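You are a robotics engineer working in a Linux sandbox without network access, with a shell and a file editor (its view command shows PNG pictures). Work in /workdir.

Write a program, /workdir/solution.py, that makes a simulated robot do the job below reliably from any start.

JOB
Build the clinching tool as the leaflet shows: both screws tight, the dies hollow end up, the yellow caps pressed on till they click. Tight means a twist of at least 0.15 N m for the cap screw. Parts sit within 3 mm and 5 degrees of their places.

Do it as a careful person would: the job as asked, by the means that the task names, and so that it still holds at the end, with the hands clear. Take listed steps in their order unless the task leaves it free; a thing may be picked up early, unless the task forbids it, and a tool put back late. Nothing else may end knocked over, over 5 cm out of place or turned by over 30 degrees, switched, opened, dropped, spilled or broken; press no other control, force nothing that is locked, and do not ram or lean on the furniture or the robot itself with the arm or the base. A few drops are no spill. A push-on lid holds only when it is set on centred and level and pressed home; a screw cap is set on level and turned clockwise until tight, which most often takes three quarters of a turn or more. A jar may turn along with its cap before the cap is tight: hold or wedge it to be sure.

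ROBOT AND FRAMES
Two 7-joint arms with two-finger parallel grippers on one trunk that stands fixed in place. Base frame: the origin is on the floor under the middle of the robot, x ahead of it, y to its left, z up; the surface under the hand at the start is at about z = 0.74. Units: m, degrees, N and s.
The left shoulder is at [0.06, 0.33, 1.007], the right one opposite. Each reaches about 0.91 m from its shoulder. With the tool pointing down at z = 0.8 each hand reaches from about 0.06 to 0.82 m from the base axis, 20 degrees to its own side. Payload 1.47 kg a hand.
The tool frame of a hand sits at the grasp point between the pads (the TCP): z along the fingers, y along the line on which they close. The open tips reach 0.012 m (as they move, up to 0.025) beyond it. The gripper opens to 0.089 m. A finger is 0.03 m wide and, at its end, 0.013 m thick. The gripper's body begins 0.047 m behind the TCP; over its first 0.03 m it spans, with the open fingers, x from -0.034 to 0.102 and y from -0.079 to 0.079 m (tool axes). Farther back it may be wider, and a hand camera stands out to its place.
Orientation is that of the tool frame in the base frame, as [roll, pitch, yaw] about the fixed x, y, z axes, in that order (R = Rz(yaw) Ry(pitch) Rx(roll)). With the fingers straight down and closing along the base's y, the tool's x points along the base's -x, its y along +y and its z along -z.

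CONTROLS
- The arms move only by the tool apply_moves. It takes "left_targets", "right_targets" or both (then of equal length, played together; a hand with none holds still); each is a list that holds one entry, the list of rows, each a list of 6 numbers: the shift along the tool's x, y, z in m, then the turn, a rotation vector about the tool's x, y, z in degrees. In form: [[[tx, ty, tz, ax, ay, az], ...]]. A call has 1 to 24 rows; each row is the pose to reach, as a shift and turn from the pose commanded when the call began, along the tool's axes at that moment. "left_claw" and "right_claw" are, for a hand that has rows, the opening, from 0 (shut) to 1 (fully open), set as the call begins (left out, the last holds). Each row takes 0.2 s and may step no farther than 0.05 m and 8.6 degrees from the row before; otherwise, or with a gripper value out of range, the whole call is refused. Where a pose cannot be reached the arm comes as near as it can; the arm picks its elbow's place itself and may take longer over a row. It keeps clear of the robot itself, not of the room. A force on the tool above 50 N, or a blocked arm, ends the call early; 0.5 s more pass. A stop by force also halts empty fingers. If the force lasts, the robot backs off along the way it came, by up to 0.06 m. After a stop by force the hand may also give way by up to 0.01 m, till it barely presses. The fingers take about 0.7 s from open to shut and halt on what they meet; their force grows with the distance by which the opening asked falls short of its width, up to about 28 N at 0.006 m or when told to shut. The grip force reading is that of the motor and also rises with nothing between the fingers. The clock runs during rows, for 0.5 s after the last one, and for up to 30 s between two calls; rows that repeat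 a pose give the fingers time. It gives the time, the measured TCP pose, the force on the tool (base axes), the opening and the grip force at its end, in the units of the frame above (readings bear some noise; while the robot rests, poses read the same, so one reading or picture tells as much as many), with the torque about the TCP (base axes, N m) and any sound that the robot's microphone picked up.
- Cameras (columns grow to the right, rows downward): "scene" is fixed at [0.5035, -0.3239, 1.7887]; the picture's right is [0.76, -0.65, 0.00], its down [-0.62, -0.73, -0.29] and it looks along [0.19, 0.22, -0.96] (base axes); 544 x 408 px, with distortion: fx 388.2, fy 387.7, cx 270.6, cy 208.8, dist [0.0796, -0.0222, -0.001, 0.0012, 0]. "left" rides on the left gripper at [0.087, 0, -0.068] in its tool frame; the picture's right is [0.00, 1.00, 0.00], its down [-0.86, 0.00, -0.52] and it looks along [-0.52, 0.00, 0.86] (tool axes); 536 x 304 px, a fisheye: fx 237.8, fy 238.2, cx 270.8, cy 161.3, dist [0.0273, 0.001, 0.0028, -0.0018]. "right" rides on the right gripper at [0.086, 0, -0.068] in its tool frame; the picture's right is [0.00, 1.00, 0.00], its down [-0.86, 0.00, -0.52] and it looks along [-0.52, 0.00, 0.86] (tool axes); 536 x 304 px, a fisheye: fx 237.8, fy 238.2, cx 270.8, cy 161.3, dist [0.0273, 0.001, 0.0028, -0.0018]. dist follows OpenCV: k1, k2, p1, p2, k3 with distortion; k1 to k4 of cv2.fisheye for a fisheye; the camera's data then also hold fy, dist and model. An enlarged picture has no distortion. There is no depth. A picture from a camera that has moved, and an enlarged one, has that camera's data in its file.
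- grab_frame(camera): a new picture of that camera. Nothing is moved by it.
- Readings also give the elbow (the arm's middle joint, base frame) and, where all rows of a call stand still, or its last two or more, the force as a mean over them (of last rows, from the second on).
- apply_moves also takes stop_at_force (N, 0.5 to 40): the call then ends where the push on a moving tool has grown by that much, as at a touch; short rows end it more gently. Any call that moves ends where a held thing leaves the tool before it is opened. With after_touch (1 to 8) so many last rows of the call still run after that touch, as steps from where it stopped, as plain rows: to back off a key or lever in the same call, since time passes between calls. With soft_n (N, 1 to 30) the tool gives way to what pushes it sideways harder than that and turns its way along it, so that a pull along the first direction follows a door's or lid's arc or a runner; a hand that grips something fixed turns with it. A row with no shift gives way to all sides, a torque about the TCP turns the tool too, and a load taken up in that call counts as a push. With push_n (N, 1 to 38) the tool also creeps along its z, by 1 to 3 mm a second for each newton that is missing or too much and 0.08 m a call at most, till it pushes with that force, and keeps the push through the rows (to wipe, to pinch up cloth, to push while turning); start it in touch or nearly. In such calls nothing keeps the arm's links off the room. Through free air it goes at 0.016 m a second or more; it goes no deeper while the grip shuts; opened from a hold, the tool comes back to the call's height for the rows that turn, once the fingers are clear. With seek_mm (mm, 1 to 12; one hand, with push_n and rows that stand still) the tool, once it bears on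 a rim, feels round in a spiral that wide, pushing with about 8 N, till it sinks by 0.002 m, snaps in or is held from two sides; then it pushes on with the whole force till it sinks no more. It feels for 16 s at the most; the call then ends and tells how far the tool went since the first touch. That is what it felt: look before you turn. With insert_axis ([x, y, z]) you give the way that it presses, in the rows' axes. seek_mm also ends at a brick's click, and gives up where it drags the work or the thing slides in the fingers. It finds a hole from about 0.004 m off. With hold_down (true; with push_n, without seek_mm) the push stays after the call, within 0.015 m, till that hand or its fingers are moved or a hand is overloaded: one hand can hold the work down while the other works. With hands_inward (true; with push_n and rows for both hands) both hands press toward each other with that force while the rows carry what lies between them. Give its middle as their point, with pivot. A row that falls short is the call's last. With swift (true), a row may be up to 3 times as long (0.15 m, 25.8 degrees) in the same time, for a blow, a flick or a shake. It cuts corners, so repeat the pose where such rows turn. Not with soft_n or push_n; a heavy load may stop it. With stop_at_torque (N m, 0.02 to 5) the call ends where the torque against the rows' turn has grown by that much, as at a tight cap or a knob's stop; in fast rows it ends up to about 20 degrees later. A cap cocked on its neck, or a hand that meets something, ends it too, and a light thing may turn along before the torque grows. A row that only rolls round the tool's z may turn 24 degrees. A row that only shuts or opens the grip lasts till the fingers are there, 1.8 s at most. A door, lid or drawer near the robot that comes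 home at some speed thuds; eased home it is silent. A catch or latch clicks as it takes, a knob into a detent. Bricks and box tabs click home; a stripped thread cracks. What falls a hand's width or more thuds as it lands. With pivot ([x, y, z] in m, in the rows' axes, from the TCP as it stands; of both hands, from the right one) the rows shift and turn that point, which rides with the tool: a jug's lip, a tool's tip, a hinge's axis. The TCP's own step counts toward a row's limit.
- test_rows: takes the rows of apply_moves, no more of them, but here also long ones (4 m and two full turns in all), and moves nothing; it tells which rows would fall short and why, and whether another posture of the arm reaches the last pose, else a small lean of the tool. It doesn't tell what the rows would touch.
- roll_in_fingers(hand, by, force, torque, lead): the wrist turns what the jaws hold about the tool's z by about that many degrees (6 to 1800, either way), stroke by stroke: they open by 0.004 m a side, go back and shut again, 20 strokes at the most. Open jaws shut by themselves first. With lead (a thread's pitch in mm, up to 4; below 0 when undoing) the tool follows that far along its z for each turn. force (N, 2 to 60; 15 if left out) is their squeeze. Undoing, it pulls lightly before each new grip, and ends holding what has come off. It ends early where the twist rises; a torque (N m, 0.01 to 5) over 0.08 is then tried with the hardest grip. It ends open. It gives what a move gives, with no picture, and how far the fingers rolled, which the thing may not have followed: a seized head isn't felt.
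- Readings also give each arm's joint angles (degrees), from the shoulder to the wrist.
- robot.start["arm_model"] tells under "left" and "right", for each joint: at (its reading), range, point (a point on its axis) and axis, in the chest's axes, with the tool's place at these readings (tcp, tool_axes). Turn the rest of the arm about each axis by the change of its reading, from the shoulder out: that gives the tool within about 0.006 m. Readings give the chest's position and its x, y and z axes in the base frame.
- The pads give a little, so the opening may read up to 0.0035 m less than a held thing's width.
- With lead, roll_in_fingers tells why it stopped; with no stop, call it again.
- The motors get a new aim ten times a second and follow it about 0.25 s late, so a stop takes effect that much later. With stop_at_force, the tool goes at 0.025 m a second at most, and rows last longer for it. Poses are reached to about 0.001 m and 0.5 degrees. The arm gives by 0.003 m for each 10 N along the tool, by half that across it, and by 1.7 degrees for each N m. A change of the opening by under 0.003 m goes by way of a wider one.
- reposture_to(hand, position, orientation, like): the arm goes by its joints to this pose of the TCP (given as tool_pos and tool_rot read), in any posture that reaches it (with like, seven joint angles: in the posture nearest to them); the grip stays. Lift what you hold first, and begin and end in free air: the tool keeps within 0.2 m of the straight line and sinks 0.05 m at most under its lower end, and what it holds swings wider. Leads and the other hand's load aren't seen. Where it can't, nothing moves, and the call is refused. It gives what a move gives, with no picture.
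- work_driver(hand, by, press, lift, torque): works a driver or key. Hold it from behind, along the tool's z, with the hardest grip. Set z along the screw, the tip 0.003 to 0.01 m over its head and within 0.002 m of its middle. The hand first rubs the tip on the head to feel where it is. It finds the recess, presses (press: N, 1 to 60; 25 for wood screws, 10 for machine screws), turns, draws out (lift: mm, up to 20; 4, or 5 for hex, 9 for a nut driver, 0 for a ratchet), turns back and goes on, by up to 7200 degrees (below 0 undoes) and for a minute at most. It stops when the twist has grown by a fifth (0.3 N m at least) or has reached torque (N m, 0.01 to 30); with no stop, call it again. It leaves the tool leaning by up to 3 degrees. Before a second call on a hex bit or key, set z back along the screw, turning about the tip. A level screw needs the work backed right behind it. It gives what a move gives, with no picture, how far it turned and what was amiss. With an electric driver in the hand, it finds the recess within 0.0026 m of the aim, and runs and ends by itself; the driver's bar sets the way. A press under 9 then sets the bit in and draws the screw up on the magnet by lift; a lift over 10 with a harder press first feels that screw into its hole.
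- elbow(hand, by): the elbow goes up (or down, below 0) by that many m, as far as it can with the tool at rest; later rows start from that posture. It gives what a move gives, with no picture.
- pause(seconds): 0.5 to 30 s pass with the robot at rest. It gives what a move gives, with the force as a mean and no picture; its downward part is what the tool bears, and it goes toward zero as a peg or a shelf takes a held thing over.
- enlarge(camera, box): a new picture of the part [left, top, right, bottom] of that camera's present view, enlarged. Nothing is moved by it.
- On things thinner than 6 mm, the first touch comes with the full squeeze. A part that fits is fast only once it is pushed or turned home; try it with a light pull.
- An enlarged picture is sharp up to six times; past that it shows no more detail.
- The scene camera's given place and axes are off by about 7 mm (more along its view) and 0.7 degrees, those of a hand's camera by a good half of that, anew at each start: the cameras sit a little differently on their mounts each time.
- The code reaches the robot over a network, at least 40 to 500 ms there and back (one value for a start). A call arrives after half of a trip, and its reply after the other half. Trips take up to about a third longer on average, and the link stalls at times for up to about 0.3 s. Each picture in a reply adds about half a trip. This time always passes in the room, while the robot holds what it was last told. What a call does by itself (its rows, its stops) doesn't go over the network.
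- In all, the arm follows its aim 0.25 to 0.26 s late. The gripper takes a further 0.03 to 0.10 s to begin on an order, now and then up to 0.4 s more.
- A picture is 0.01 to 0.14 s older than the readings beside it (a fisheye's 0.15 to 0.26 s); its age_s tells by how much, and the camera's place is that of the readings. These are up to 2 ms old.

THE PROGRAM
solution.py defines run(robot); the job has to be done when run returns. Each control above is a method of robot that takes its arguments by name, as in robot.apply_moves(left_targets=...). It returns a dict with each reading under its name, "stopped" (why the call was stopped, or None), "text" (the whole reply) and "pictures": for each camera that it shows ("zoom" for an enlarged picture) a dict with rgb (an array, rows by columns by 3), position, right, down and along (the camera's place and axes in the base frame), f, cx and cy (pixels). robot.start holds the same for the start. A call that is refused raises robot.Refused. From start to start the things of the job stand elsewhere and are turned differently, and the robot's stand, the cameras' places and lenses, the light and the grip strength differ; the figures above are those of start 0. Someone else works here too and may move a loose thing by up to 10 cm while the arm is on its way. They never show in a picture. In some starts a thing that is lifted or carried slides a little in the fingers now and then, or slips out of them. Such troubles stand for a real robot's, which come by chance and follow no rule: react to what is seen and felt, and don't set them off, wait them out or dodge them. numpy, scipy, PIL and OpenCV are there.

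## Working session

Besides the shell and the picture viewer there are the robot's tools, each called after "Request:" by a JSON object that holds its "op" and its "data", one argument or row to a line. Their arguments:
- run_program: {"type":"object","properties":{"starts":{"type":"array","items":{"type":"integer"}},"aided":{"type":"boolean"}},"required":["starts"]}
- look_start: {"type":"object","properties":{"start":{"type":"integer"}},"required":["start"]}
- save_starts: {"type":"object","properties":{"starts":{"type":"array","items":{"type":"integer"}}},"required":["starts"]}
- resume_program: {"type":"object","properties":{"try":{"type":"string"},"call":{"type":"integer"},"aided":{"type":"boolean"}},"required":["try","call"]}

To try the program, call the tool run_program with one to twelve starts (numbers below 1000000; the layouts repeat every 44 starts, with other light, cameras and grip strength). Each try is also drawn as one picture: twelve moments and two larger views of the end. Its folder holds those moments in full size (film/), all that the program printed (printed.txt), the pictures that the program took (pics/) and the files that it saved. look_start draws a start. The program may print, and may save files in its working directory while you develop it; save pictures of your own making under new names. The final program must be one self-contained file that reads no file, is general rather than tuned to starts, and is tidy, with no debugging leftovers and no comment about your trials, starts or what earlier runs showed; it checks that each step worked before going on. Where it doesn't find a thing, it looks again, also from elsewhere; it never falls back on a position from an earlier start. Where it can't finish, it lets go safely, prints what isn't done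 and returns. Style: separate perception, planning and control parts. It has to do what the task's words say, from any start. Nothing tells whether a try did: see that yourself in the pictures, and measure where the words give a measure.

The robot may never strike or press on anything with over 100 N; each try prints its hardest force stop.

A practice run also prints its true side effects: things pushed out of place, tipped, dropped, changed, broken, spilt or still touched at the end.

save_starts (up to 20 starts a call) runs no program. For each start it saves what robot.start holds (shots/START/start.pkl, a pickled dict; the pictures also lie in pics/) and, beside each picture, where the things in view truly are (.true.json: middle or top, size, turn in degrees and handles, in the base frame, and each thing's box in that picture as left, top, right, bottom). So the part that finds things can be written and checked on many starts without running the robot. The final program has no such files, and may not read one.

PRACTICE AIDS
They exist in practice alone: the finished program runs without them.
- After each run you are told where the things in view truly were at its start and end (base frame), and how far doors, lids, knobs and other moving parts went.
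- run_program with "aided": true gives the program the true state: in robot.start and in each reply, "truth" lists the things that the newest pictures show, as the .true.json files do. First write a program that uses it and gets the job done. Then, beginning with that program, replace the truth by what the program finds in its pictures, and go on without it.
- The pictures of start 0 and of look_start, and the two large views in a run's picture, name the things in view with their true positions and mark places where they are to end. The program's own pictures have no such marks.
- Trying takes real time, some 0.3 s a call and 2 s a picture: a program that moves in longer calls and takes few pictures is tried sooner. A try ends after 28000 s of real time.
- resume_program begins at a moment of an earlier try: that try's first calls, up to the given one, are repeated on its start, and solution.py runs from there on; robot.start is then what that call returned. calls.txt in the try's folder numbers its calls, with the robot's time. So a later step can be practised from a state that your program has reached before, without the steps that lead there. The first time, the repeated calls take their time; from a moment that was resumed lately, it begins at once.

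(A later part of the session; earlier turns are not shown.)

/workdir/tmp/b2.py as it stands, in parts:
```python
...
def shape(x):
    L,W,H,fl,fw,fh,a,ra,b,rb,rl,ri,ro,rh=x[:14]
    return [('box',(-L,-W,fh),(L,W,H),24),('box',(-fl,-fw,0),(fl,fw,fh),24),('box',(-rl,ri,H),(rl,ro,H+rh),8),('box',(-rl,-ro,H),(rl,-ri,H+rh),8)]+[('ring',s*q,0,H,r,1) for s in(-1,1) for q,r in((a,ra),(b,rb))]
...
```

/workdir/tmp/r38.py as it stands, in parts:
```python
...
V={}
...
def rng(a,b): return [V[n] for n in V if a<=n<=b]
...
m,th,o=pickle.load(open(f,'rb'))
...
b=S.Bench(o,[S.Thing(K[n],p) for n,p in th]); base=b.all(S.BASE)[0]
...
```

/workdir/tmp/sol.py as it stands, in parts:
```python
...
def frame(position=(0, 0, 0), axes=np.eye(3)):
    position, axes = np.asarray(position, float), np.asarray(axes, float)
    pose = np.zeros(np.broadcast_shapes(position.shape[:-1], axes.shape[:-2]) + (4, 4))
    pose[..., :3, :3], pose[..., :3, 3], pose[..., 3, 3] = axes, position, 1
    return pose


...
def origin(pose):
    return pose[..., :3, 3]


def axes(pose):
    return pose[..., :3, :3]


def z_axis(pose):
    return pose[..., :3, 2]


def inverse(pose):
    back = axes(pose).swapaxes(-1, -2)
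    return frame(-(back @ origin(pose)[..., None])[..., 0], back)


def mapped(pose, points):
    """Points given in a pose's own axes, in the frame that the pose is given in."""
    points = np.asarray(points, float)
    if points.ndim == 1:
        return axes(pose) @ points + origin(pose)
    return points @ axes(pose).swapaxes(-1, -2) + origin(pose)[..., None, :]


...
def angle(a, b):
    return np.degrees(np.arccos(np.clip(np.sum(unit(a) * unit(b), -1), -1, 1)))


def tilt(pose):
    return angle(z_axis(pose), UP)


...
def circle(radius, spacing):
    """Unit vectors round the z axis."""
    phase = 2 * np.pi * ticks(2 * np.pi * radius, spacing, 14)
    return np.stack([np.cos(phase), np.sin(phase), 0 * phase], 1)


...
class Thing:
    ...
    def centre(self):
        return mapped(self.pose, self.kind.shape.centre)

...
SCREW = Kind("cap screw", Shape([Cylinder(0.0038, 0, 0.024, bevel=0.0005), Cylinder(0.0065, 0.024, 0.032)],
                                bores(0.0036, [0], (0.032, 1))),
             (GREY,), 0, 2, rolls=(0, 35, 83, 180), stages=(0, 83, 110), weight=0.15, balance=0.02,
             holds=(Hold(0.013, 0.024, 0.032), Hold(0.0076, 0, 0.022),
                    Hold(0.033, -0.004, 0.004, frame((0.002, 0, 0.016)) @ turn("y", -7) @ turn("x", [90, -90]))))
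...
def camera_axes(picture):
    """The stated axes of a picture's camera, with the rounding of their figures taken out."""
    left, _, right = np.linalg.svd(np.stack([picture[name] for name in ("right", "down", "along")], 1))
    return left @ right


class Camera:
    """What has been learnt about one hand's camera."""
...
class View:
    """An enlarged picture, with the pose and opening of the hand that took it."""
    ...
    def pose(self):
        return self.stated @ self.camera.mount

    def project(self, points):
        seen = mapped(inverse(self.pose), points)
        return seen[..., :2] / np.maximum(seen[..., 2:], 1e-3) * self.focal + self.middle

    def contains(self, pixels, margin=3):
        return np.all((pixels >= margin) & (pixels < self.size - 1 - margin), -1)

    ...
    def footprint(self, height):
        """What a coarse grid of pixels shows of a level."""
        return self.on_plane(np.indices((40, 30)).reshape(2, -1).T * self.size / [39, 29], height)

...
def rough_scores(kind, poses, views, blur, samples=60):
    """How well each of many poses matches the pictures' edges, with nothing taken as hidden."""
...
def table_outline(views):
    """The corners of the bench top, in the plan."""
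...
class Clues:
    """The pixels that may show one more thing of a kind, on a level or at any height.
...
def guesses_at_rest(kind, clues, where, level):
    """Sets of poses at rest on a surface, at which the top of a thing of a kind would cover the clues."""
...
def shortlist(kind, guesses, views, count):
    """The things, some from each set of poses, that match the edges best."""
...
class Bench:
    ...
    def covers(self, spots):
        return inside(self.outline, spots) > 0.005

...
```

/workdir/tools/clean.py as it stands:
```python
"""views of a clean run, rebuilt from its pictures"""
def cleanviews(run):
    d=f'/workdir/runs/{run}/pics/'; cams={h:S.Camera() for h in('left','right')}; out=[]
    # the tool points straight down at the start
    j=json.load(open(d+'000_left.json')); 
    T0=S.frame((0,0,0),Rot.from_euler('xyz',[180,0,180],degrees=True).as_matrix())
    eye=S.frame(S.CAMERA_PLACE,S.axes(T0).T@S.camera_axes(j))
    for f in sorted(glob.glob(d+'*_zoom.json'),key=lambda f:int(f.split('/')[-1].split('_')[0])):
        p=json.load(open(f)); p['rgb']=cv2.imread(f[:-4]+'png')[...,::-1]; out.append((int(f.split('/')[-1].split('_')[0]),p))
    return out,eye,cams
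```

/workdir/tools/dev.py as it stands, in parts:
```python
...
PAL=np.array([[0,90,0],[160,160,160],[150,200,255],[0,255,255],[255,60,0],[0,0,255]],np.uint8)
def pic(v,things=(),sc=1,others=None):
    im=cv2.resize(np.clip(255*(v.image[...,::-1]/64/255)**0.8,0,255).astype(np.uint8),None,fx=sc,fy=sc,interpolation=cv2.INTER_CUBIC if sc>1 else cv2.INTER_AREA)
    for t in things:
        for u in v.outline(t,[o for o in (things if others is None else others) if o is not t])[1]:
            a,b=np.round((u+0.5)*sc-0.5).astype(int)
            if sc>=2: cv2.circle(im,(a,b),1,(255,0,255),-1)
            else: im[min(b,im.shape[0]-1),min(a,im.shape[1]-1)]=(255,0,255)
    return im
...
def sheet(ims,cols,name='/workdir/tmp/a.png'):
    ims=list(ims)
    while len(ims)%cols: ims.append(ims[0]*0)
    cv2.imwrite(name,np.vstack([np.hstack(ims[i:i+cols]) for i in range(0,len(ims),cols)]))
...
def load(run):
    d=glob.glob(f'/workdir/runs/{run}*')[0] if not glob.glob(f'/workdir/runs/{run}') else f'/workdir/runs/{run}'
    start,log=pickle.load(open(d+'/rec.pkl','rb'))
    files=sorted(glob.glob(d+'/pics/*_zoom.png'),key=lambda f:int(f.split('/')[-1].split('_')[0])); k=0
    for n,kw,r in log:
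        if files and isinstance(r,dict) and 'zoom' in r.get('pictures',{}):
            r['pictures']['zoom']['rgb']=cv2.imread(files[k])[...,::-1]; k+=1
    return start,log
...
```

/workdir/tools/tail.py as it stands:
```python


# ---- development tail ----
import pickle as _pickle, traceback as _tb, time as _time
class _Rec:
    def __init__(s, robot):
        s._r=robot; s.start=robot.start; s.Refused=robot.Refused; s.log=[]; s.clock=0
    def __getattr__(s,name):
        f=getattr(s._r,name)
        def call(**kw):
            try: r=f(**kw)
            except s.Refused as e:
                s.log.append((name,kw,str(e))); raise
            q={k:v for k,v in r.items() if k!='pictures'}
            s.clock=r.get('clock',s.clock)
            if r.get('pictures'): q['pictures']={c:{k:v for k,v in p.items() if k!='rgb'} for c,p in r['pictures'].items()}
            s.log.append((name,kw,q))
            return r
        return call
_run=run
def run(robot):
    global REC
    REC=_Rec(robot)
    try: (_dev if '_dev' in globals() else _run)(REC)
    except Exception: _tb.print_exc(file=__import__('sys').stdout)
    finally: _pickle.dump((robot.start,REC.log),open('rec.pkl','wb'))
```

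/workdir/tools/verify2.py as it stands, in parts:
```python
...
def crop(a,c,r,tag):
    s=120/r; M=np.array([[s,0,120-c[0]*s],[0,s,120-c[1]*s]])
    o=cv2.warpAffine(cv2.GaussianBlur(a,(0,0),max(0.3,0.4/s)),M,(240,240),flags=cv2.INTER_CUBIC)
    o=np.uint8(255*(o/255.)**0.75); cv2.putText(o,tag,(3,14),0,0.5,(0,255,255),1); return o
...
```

View /workdir/tmp/a.png

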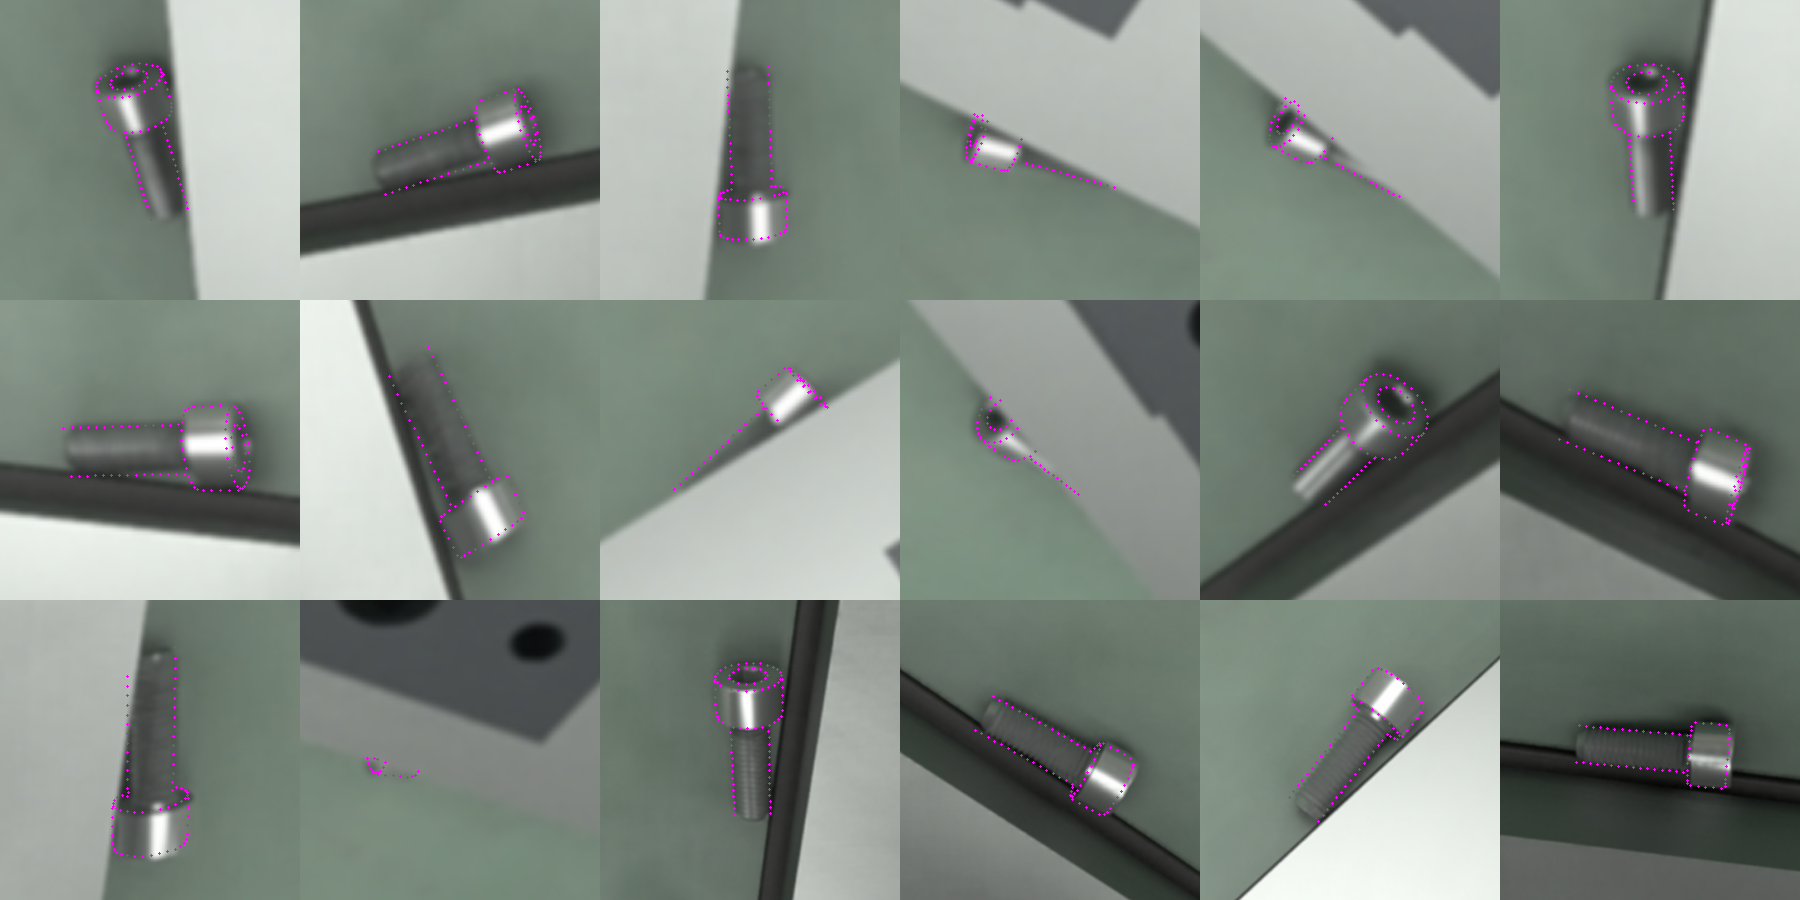

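```bash
cd /workdir && cat > tmp/t2.py <<'EOF'
exec(open('tmp/r38.py').read())
T=S.Thing(S.SCREW,pickle.load(open('tmp/screw38.pkl','rb')))
ims=[]
def diag(nm,vs):
    vs=[v for v in vs if b.covers(v.footprint(0.74)).any()]
    cl=S.Clues(S.SCREW,vs,b.things,b.outline,0.74)
    G=list(S.guesses_at_rest(S.SCREW,cl,b.covers,0.74))
    for poses in G:
        c=S.mapped(poses,S.SCREW.shape.centre); d=np.linalg.norm(c-T.centre,axis=1); a=S.angle(S.z_axis(poses),S.z_axis(T.pose))
        sc=S.rough_scores(S.SCREW,poses,vs,1.5); ok=(d<0.004)&(a<15); near=d<0.012
        print(nm,'tilt',round(S.tilt(poses[0])),len(poses),'ok',ok.sum(),'near',near.sum(),'best ok %.3f near %.3f'%(sc[ok].max() if ok.any() else 0,sc[near].max() if near.any() else 0),'best %.3f'%sc.max(),c[sc.argmax()])
    print('  true rough',S.rough_scores(S.SCREW,T.pose[None],vs,1.5))
    print('  short',[np.round(t.centre[:2],3).tolist() for t in S.shortlist(S.SCREW,G,vs,4)])
    for v,l in zip(vs,cl.layers):
        if v.contains(v.project(T.centre)) and len(ims)<24:
            c=v.project(T.centre); r=int(1.8*0.018*v.focal/np.linalg.norm(T.centre-S.origin(v.pose))); sc=150/(2*r)
            M=np.array([[sc,0,75-c[0]*sc],[0,sc,75-c[1]*sc]])
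            ims.append(np.vstack([crop(v,T,b.things,150,1.8),cv2.warpAffine(np.array([[0,0,0],[255,255,255],[120,0,0]],np.uint8)[l],M,(150,150),flags=cv2.INTER_NEAREST)]))
for nm,a,c in (('first',197,210),('wide',230,239),('sweep',263,354),('base',359,376),('sweep2',397,457),('last',478,496)):
    diag(nm,rng(a,c))
sheet(ims,8)
EOF
time python3 tmp/t2.py
```

```text
first tilt 0 1739 ok 0 near 0 best ok 0.000 near 0.000 best 0.103 [ 0.2359 -0.0792  0.756 ]
first tilt 35 4000 ok 0 near 70 best ok 0.000 near 0.095 best 0.139 [0.5687 0.2234 0.7553]
first tilt 83 4000 ok 24 near 177 best ok 0.193 near 0.193 best 0.193 [0.536  0.116  0.7457]
first tilt 180 1145 ok 0 near 3 best ok 0.000 near -0.006 best 0.164 [0.5707 0.2327 0.756 ]
  true rough [0.2137]
  short [[0.536, 0.116], [0.56, 0.234], [0.578, 0.236], [0.571, 0.233], [0.25, 0.212], [0.569, 0.223], [0.237, -0.079], [0.575, 0.223], [0.259, 0.224], [0.264, 0.084], [0.236, -0.079], [0.241, -0.077]]
wide tilt 0 4000 ok 0 near 0 best ok 0.000 near 0.000 best 0.107 [0.4339 0.6668 0.756 ]
wide tilt 35 4000 ok 0 near 17 best ok 0.000 near 0.079 best 0.176 [ 0.2604 -0.0741  0.7553]
wide tilt 83 4000 ok 0 near 0 best ok 0.000 near 0.000 best 0.198 [1.026  0.334  0.7457]
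wide tilt 180 4000 ok 0 near 5 best ok 0.000 near 0.087 best 0.109 [0.5167 0.1807 0.756 ]
  true rough [0.1483]
  short [[1.026, 0.334], [0.336, 0.702], [0.41, 0.702], [1.032, 0.28], [0.26, -0.074], [0.258, -0.126], [0.26, -0.118], [0.26, -0.034], [0.517, 0.181], [0.434, 0.667], [0.436, 0.663], [0.437, 0.663]]
sweep tilt 0 4000 ok 0 near 0 best ok 0.000 near 0.000 best 0.178 [0.2479 0.4308 0.756 ]
sweep tilt 35 4000 ok 0 near 0 best ok 0.000 near 0.000 best 0.164 [1.0267 0.3434 0.7553]
sweep tilt 83 4000 ok 0 near 0 best ok 0.000 near 0.000 best 0.150 [1.03   0.282  0.7457]
sweep tilt 180 4000 ok 0 near 0 best ok 0.000 near 0.000 best 0.157 [ 1.0267 -0.2273  0.756 ]
  true rough [0.1503]
  short [[0.248, 0.431], [1.027, 0.343], [0.248, 0.437], [0.729, -0.598], [1.027, -0.227], [0.721, -0.598], [1.03, 0.282], [1.027, 0.353], [0.245, -0.015], [0.58, -0.31], [0.814, 0.714], [0.569, 0.233]]
base tilt 0 3947 ok 0 near 0 best ok 0.000 near 0.000 best 0.087 [0.2799 0.2248 0.756 ]
base tilt 35 4000 ok 0 near 0 best ok 0.000 near 0.000 best 0.141 [0.2624 0.2519 0.7553]
base tilt 83 4000 ok 14 near 115 best ok 0.130 near 0.130 best 0.173 [0.252  0.312  0.7457]
base tilt 180 3347 ok 0 near 0 best ok 0.000 near 0.000 best 0.131 [ 0.2807 -0.1713  0.756 ]
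  true rough [0.1558]
  short [[0.252, 0.312], [0.252, 0.304], [0.246, 0.278], [0.262, 0.252], [0.248, 0.272], [0.265, 0.242], [0.281, -0.171], [0.262, 0.27], [0.264, 0.248], [0.283, 0.223], [0.28, 0.225], [0.285, -0.167]]
sweep2 tilt 0 4000 ok 0 near 0 best ok 0.000 near 0.000 best 0.134 [0.2479 0.1948 0.756 ]
sweep2 tilt 35 4000 ok 0 near 0 best ok 0.000 near 0.000 best 0.158 [0.7734 0.6986 0.7553]
sweep2 tilt 83 4000 ok 0 near 0 best ok 0.000 near 0.000 best 0.136 [ 1.03   -0.238   0.7457]
sweep2 tilt 180 4000 ok 0 near 0 best ok 0.000 near 0.000 best 0.170 [ 0.2447 -0.2133  0.756 ]
  true rough [0.1355]
  short [[0.245, -0.213], [0.245, 0.205], [0.247, 0.193], [0.247, 0.083], [0.773, 0.699], [0.735, 0.699], [0.881, 0.699], [0.783, 0.699], [1.03, -0.238], [0.248, 0.195], [1.036, -0.238], [1.034, 0.334]]
last tilt 0 4000 ok 0 near 0 best ok 0.000 near 0.000 best 0.246 [ 0.5359 -0.2012  0.756 ]
last tilt 35 4000 ok 0 near 0 best ok 0.000 near 0.000 best 0.235 [ 0.5362 -0.2036  0.7553]
last tilt 83 4000 ok 18 near 245 best ok 0.167 near 0.167 best 0.185 [ 0.54   -0.252   0.7457]
last tilt 180 3868 ok 0 near 0 best ok 0.000 near 0.000 best 0.088 [0.2587 0.3627 0.756 ]
  true rough [0.2009]
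  short [[0.536, -0.201], [0.538, -0.207], [0.536, -0.204], [0.534, -0.197], [0.542, -0.196], [0.538, -0.212], [0.54, -0.252], [0.534, -0.196], [0.436, 0.563], [0.556, -0.25], [0.538, -0.244], [0.538, 0.116]]
real	0m23.929s
user	0m26.314s
sys	0m0.708s
```

View /workdir/tmp/a.png

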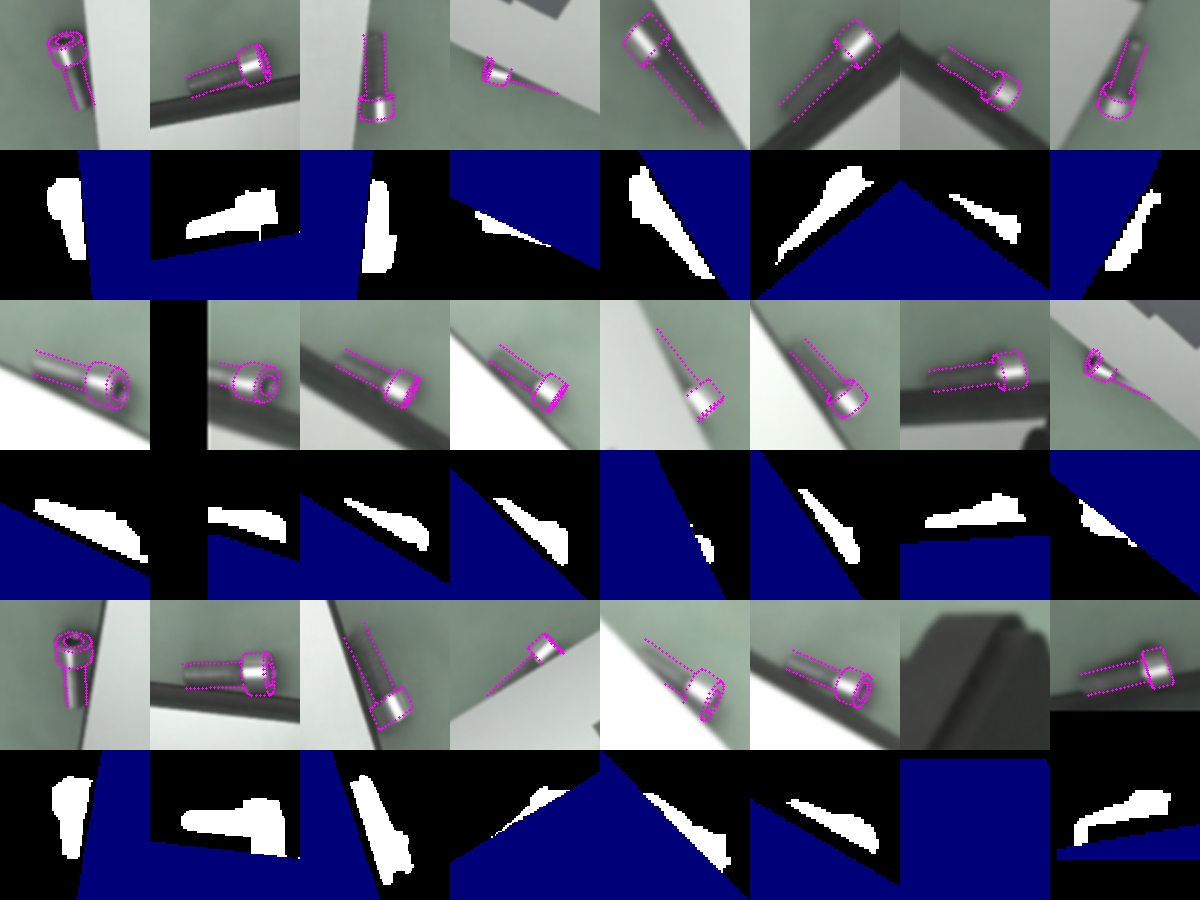

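```bash
cd /workdir && cat > tmp/t3.py <<'EOF'
exec(open('tmp/r38.py').read())
ims=[]
for n in (8,10,263,293,326,338,354,359,381,244,463,219):
    v=V[n]; im=pic(v,[],1); o=b.outline
    pts=np.concatenate([np.linspace(o[i],o[(i+1)%4],200) for i in range(4)]); px=v.project(np.c_[pts,np.full(len(pts),0.74)])
    for u in px[v.contains(px)]: cv2.circle(im,(int(u[0]),int(u[1])),2,(0,0,255),-1)
    h,w=im.shape[:2]; s=420/max(h,w); im=cv2.resize(im,None,fx=s,fy=s,interpolation=cv2.INTER_AREA); q=np.zeros((420,420,3),np.uint8); q[:im.shape[0],:im.shape[1]]=im[:420,:420]
    cv2.putText(q,str(n),(4,16),0,0.55,(0,255,255),1); ims.append(q)
sheet(ims,4)
EOF
time python3 tmp/t3.py
```

```text
real	0m3.147s
user	0m2.971s
sys	0m0.380s
```

View /workdir/tmp/a.png

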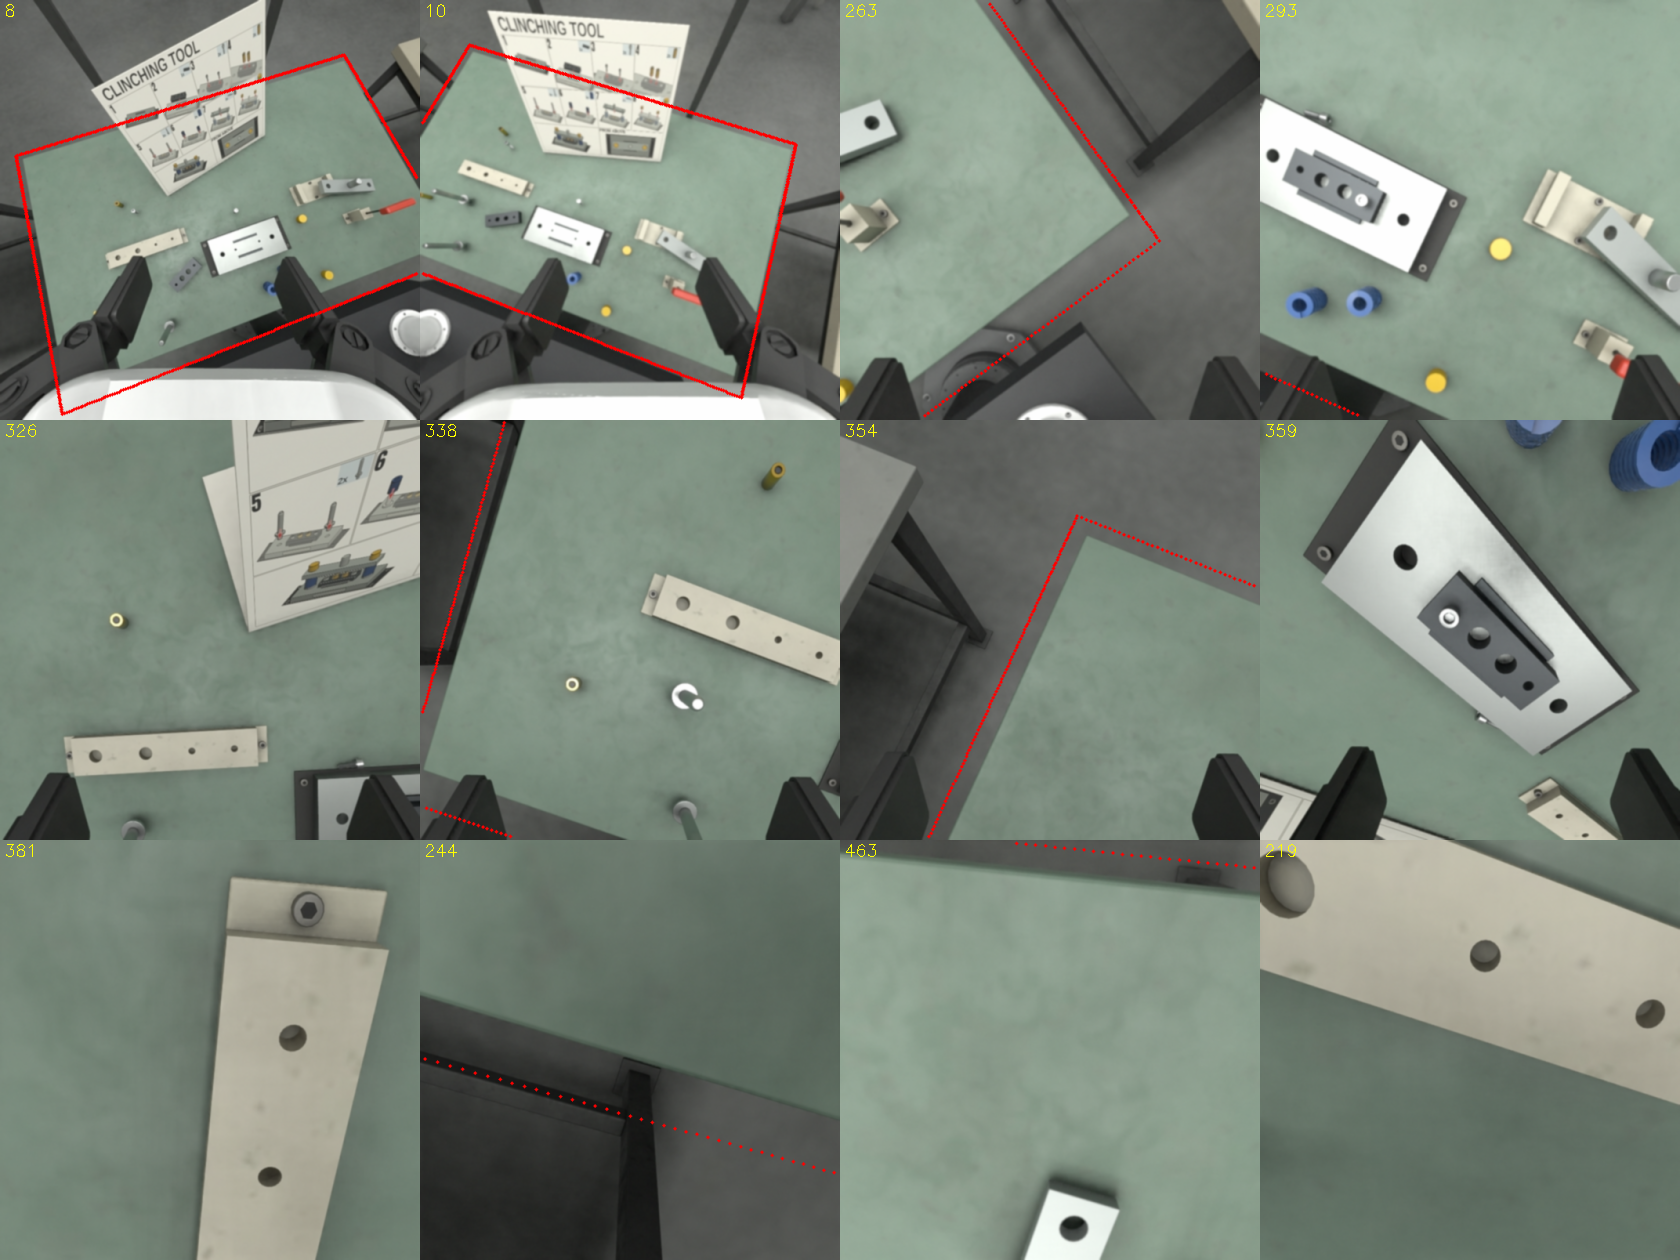

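```bash
cd /workdir && cat > tmp/t4.py <<'EOF'
exec(open('/workdir/tools/dev.py').read())
exec(open('/workdir/tools/clean.py').read())
def first_two(run):
    d=f'/workdir/runs/{run}/pics/'; j=json.load(open(d+'000_left.json'))
    T0=S.frame((0,0,0),Rot.from_euler('xyz',[180,0,180],degrees=True).as_matrix()); eye=S.frame(S.CAMERA_PLACE,S.axes(T0).T@S.camera_axes(j))
    out=[]
    for f in sorted(glob.glob(d+'*_zoom.json'),key=lambda f:int(f.split('/')[-1].split('_')[0]))[:2]:
        p=json.load(open(f)); p['rgb']=cv2.imread(f[:-4]+'png')[...,::-1]
        v=S.View(p,S.Camera(),S.frame(p['position'],S.camera_axes(p))@S.inverse(eye),0.089); v.call=0; out.append(v)
    return out
if __name__=='__main__':
  for r in sorted(glob.glob('runs/03[0-4]_*')):
    r=r.split('/')[1]
    try: o=S.table_outline(first_two(r))
    except Exception as e: print(r,'-'); continue
    print(r,o.min(0).round(2),o.max(0).round(2),np.ptp(o,axis=0).round(2))
  vs=first_two('034_start38'); sheet([np.hstack([cv2.resize(pic(v),None,fx=.8,fy=.8),cv2.resize(PAL[v.labels],None,fx=.8,fy=.8)]) for v in vs],1)
EOF
time python3 tmp/t4.py; grep -n "outline\|covers" src/e_planning.py
```

```text
030_start44 [ 0.5  -0.79] [1.28 0.51] [0.78 1.3 ]
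030_start45 [ 0.24 -0.56] [1.03 0.75] [0.79 1.31]
030_start53 [ 0.21 -0.65] [1.03 0.65] [0.82 1.3 ]
030_start58 [ 0.25 -0.65] [1.04 0.66] [0.79 1.31]
030_start60 [ 0.35 -0.66] [1.15 0.66] [0.8  1.32]
030_start61 [ 0.19 -0.66] [0.98 0.66] [0.79 1.32]
030_start63 [ 0.35 -0.66] [1.14 0.65] [0.79 1.31]
030_start66 [ 0.19 -0.65] [0.98 0.66] [0.79 1.31]
031_start103 [ 0.19 -0.51] [0.99 0.8 ] [0.81 1.31]
031_start106 [ 0.2  -0.66] [1.   0.68] [0.8  1.34]
031_start108 [ 0.2 -0.5] [0.99 0.81] [0.79 1.31]
031_start109 [ 0.2 -0.7] [0.98 0.6 ] [0.78 1.3 ]
031_start90 [ 0.4 -0.6] [1.19 0.71] [0.79 1.31]
031_start94 [ 0.18 -0.51] [0.98 0.81] [0.8  1.32]
031_start98 [ 0.23 -0.56] [1.06 0.77] [0.83 1.33]
031_start99 [ 0.23 -0.66] [1.04 0.65] [0.81 1.31]
032_start132 [ 0.49 -0.83] [1.31 0.52] [0.82 1.35]
032_start134 [ 0.4 -0.6] [1.19 0.71] [0.79 1.31]
032_start135 [ 0.3  -0.61] [1.09 0.71] [0.79 1.32]
032_start139 [ 0.23 -0.56] [1.05 0.79] [0.82 1.35]
032_start141 [ 0.24 -0.65] [1.04 0.66] [0.8  1.31]
032_start145 [ 0.19 -0.61] [0.98 0.7 ] [0.79 1.31]
032_start149 [ 0.2  -0.66] [0.99 0.65] [0.79 1.31]
032_start155 [ 0.19 -0.65] [0.99 0.67] [0.8  1.32]
033_start28 [ 0.25 -0.66] [1.04 0.67] [0.79 1.33]
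033_start29 [ 0.25 -0.56] [1.05 0.78] [0.8  1.34]
033_start30 [ 0.2  -0.56] [1.04 0.78] [0.84 1.34]
033_start31 [ 0.2 -0.5] [1.04 0.8 ] [0.84 1.3 ]
033_start32 [ 0.18 -0.67] [0.99 0.65] [0.81 1.32]
033_start33 [ 0.24 -0.56] [1.04 0.75] [0.8  1.31]
033_start34 [ 0.3 -0.6] [1.09 0.71] [0.79 1.31]
033_start35 [ 0.4  -0.61] [1.2  0.71] [0.8  1.32]
034_start36 [ 0.22 -0.67] [1.03 0.66] [0.81 1.33]
034_start37 [ 0.24 -0.56] [1.03 0.76] [0.8  1.31]
034_start38 [ 0.2  -0.61] [1.05 0.72] [0.85 1.33]
034_start39 [ 0.2 -0.6] [0.98 0.7 ] [0.78 1.3 ]
034_start40 [ 0.35 -0.66] [1.14 0.66] [0.79 1.32]
034_start41 [ 0.22 -0.56] [1.05 0.77] [0.83 1.33]
034_start42 [ 0.2 -0.6] [1.04 0.73] [0.84 1.33]
034_start43 [ 0.19 -0.61] [0.99 0.7 ] [0.8  1.31]
221:def staging_poses(reaches, relief, outline, thing, rolls):
224:    room = np.minimum(relief.free_radius(spots), inside(outline, spots) - 0.02) - thing.kind.shape.radius
269:        for pose in sorted(staging_poses(reaches, relief, bench.outline, thing, rolls), key=tilt):
290:        if np.isfinite(plan_move(reaches, Bench(bench.outline, bench.others(*near[:count])), thing, seat, slack).cost):
298:    stages = staging_poses([reach], relief, bench.outline, thing, rolls)
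322:        if rubs.max() > max(rubs[0], 0) + 0.002 or inside(bench.outline, cloud + shift).min() < 0.04:
real	0m3.594s
user	0m3.224s
sys	0m0.556s
```

View /workdir/tmp/a.png

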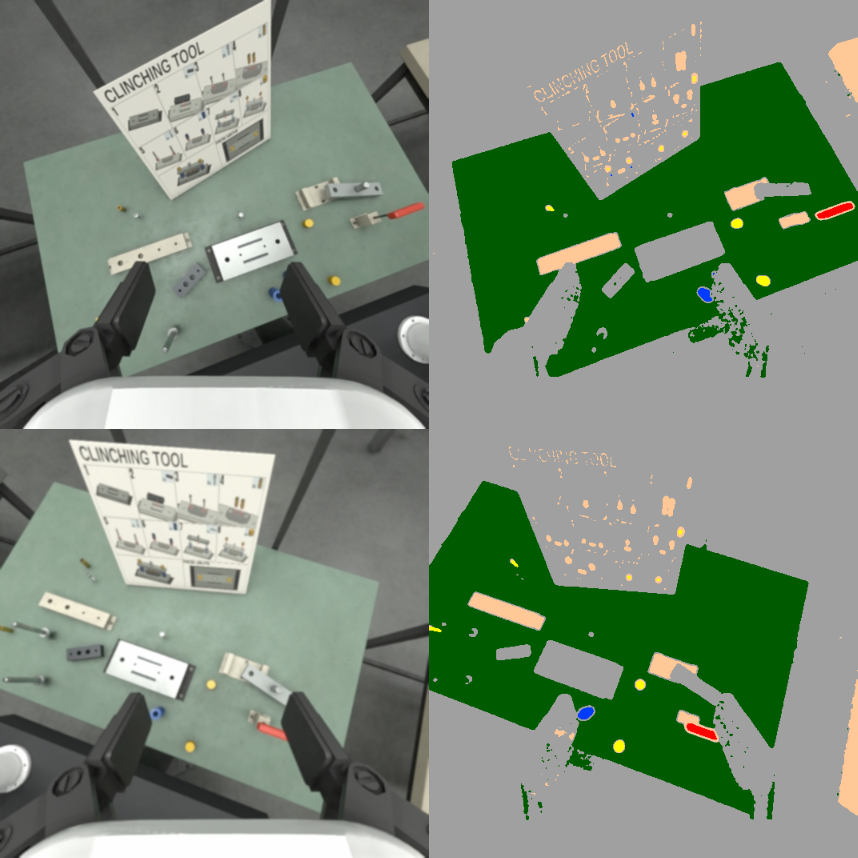

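```bash
cd /workdir && cat tools/trace.py; echo ------; cat tools/drops.py | head -50; echo ------; cat tools/build.sh; du -sh runs; df -h . | tail -1; for r in runs/02[5-9]* runs/03*; do n=$(grep -c "slipped" $r/printed.txt); m=$(grep -c "not where it was\|could not be gripped\|not in its seat" $r/printed.txt); [ "$n" != 0 ] && echo "$r slips=$n other=$m rec=$([ -f $r/rec.pkl ] && echo y) pics=$(ls $r/pics 2>/dev/null | grep -c zoom.png)"; done
```

```text
# ---- development tracer ----
_TR=open('trace.txt','w')
def _t(*a):
    print('%4d %5.0f'%(len(REC.log),REC.clock),*a,file=_TR,flush=True)
def _d(a,b,basis=np.eye(3)):
    return 'd(%.1f %.1f %.1f)mm (%.1f %.1f %.1f)deg'%(*((origin(b)-origin(a))@basis*1000),*(rotation_vector(axes(b)@axes(a).T)@basis))
def _wrap(owner,name,post,pre=lambda *a,**k:None):
    f=getattr(owner,name) if not isinstance(owner,dict) else owner[name]
    def g(*a,**k):
        p=pre(*a,**k); t0=_time.process_time()
        r=f(*a,**k); m=post(r,p,*a,**k)
        if m: _t(name,m,'[%.1fs]'%(_time.process_time()-t0) if _time.process_time()-t0>3 else '')
        return r
    if isinstance(owner,dict): owner[name]=g
    else: setattr(owner,name,g)
def _desc(m,R):
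    if not np.isfinite(m.cost): return 'INF'
    pl=m.goal@m.grasp.tools
    return '%s c%.1f %s w%.0f b%.0f lean%.0f/%.0f spin%.0f/%.0f'%('LR'[m.arm],m.cost,'seat' if m.seated else 'stage%s T%.0f'%(origin(m.goal)[:2].round(2),tilt(m.goal)),m.grasp.widths*1000,m.grasp.bearings*1000,angle(z_axis(m.pick),-UP),angle(z_axis(pl),-UP),R[m.arm].wrist(m.pick)[1],R[m.arm].wrist(pl)[1])
_G=globals()
for _n in('plan_move','plan_key'): _wrap(_G,_n,lambda r,p,R,b,t,*a:t.kind.name+' '+_desc(r,R))
_wrap(Bench,'discover',lambda r,p,s,k,v,*h:k.name+(' none' if r is None else ' %s T%.0f q%.2f'%(r.centre.round(4),tilt(r.pose),quality(r,v,s.others(r)))) if r is None or r.doubtful or len(v)<15 else None)
_wrap(Bench,'track',lambda r,p,s,t,v:'%s %s q%.2f %s'%(t.kind.name,r,quality(t,v,s.others(t)),_d(p,t.pose)),lambda s,t,v:t.pose)
_wrap(_G,'fit_in_hand',lambda r,p,t,v,o:'q%.2f %s'%(r,_d(p,t.pose,axes(v.tool))),lambda t,v,o:t.pose)
_wrap(Bench,'find_on_seat',lambda r,p,s,k,seat,v,*i:k.name+(' none' if r is None else ' q%.2f %s'%(quality(r,v,s.others(*i)),_d(seat,r.pose))))
_wrap(Hands,'lower',lambda r,p,s,a,h,st:'short %.1f calls %d F%s %s'%(r*1000,len(REC.log)-p,a.force,a.sounds),lambda *a:len(REC.log))
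_wrap(Arm,'feel',lambda r,p,a,*f:_d(p,a.tool),lambda a,*f:a.tool)
_wrap(Arm,'can_follow',lambda r,p,a,*x:None if r else 'NO')
_wrap(Screwing,'run_down',lambda r,p,s,t,z:'calls %d'%(len(REC.log)-p),lambda *a:len(REC.log))
_wrap(Screwing,'stroke',lambda r,p,s,a,t:'%s calls %d peak %.2f'%(r>0.33,len(REC.log)-p,max(q[a.side+'_ft_torque'][2] for n,k,q in REC.log[p:] if n=='apply_moves')),lambda *a:len(REC.log))
_wrap(Job,'recover',lambda r,p,s,t:'done',lambda s,t:_t('TROUBLE',t,'' if isinstance(t,Trouble) else _tb.format_exc()))
_wrap(Eyes,'take_stock',lambda r,p,s:'%d things'%len(s.bench.things))
_wrap(_G,'plan_drag',lambda r,p,R,b,t:t.kind.name+' '+_desc(r,R)+('' if r.goal is None else ' '+_d(t.pose,r.goal)))
_wrap(_G,'find_obstacle',lambda r,p,R,b,t,*a:r.kind.name+(' itself' if r is t else ''))
_wrap(Hands,'aim_by_touch',lambda r,p,s,a,g,h:_d(inverse(p),inverse(a.grip),axes(inverse(a.load.pose))),lambda s,a,g,h:a.grip)
_wrap(Arm,'back_out',lambda r,p,a,h:_d(p,a.tool),lambda a,h:a.tool)
------


# ---- development: lets go of loads on purpose ----
_P,_PER_TASK,_DRAG=0.55,1,True
_rng=np.random.default_rng(int(_time.time()*1000)%2**31); _count={}; _JOB=[None]; _todrag=set(); _dragged=set()
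_fly=Arm.fly
def _dropping(arm,relief,target,**o):
    name=(_JOB[0].tasks or [['end']])[0][0]
    if arm.load and _count.get(name,0)<_PER_TASK and np.linalg.norm(origin(target)-origin(arm.tool))>0.1 and _rng.random()<_P:
        _count[name]=_count.get(name,0)+1
        path=arm.flight(relief,target); k=int(np.clip(_rng.uniform(0,1.1)*len(path),1,len(path)-1))
        arm.go(path[0],*path[:k],**o)
        t,arm.load=arm.load,None
        arm.follow(path[k:min(k+2,len(path)-1)] if k<len(path)-1 else [arm.tool],gap=arm.gap+0.012,rest=3,**o)
        _t('DROP',t.kind.name,t.centre.round(3),'at %d/%d'%(k,len(path)))
        if _DRAG and t.kind not in _dragged and _rng.random()<0.5: _todrag.add(t.kind)
        raise Lost(t,'was let go on purpose')
    return _fly(arm,relief,target,**o)
Arm.fly=_dropping
_take=Job.take
def _taking(s,thing,*a):
    if thing.kind in _todrag and (tilt(thing.pose)>20 or thing.kind in (BLOCK,CAP)):
        _todrag.discard(thing.kind); _dragged.add(thing.kind); _t('FORCED DRAG',thing.kind.name,thing.centre.round(4),'T%.0f'%tilt(thing.pose))
        return s.hands.drag(thing,partial(plan_drag,s.reaches,s.bench,thing))
    return _take(s,thing,*a)
Job.take=_taking
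_init=Job.__init__
def _initing(s,robot): _init(s,robot); _JOB[0]=s
Job.__init__=_initing
_rec=Job.recover; _n={}
def _recovering(s,tr):
    _n[s.tasks[0][0]]=_n.get(s.tasks[0][0],0)+1
    if _n[s.tasks[0][0]]>5 or REC.clock>4200: raise Missing('dev: too many tries')
    return _rec(s,tr)
Job.recover=_recovering
------
#!/bin/sh
# build.sh [extra dev file]
cat /workdir/src/*.py /workdir/tools/tail.py $1 > /workdir/solution.py
python3 -m py_compile /workdir/solution.py && echo built
3.0G	runs
/dev/vda        252G  4.5G   77G   6% /
runs/025_start1 slips=2 other=1 rec=y pics=110
runs/025_start14 slips=1 other=1 rec=y pics=182
runs/025_start19 slips=1 other=0 rec=y pics=110
runs/025_start9 slips=2 other=1 rec=y pics=194
runs/026_start46 slips=2 other=0 rec=y pics=178
runs/026_start62 slips=3 other=1 rec=y pics=224
runs/028_start21 slips=3 other=0 rec=y pics=110
runs/028_start22 slips=2 other=0 rec=y pics=115
runs/029_start47 slips=1 other=1 rec=y pics=95
runs/029_start56 slips=2 other=1 rec=y pics=109
runs/029_start57 slips=2 other=0 rec=y pics=138
runs/029_start71 slips=1 other=0 rec=y pics=100
runs/030_start44 slips=1 other=2 rec=y pics=131
runs/030_start53 slips=2 other=0 rec=y pics=109
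runs/030_start58 slips=1 other=1 rec=y pics=108
runs/030_start60 slips=1 other=0 rec=y pics=87
runs/030_start61 slips=4 other=0 rec=y pics=131
runs/032_start134 slips=2 other=0 rec=y pics=99
runs/032_start135 slips=1 other=0 rec=y pics=91
runs/033_start35 slips=3 other=2 rec= pics=134
runs/034_start38 slips=3 other=0 rec= pics=185
```

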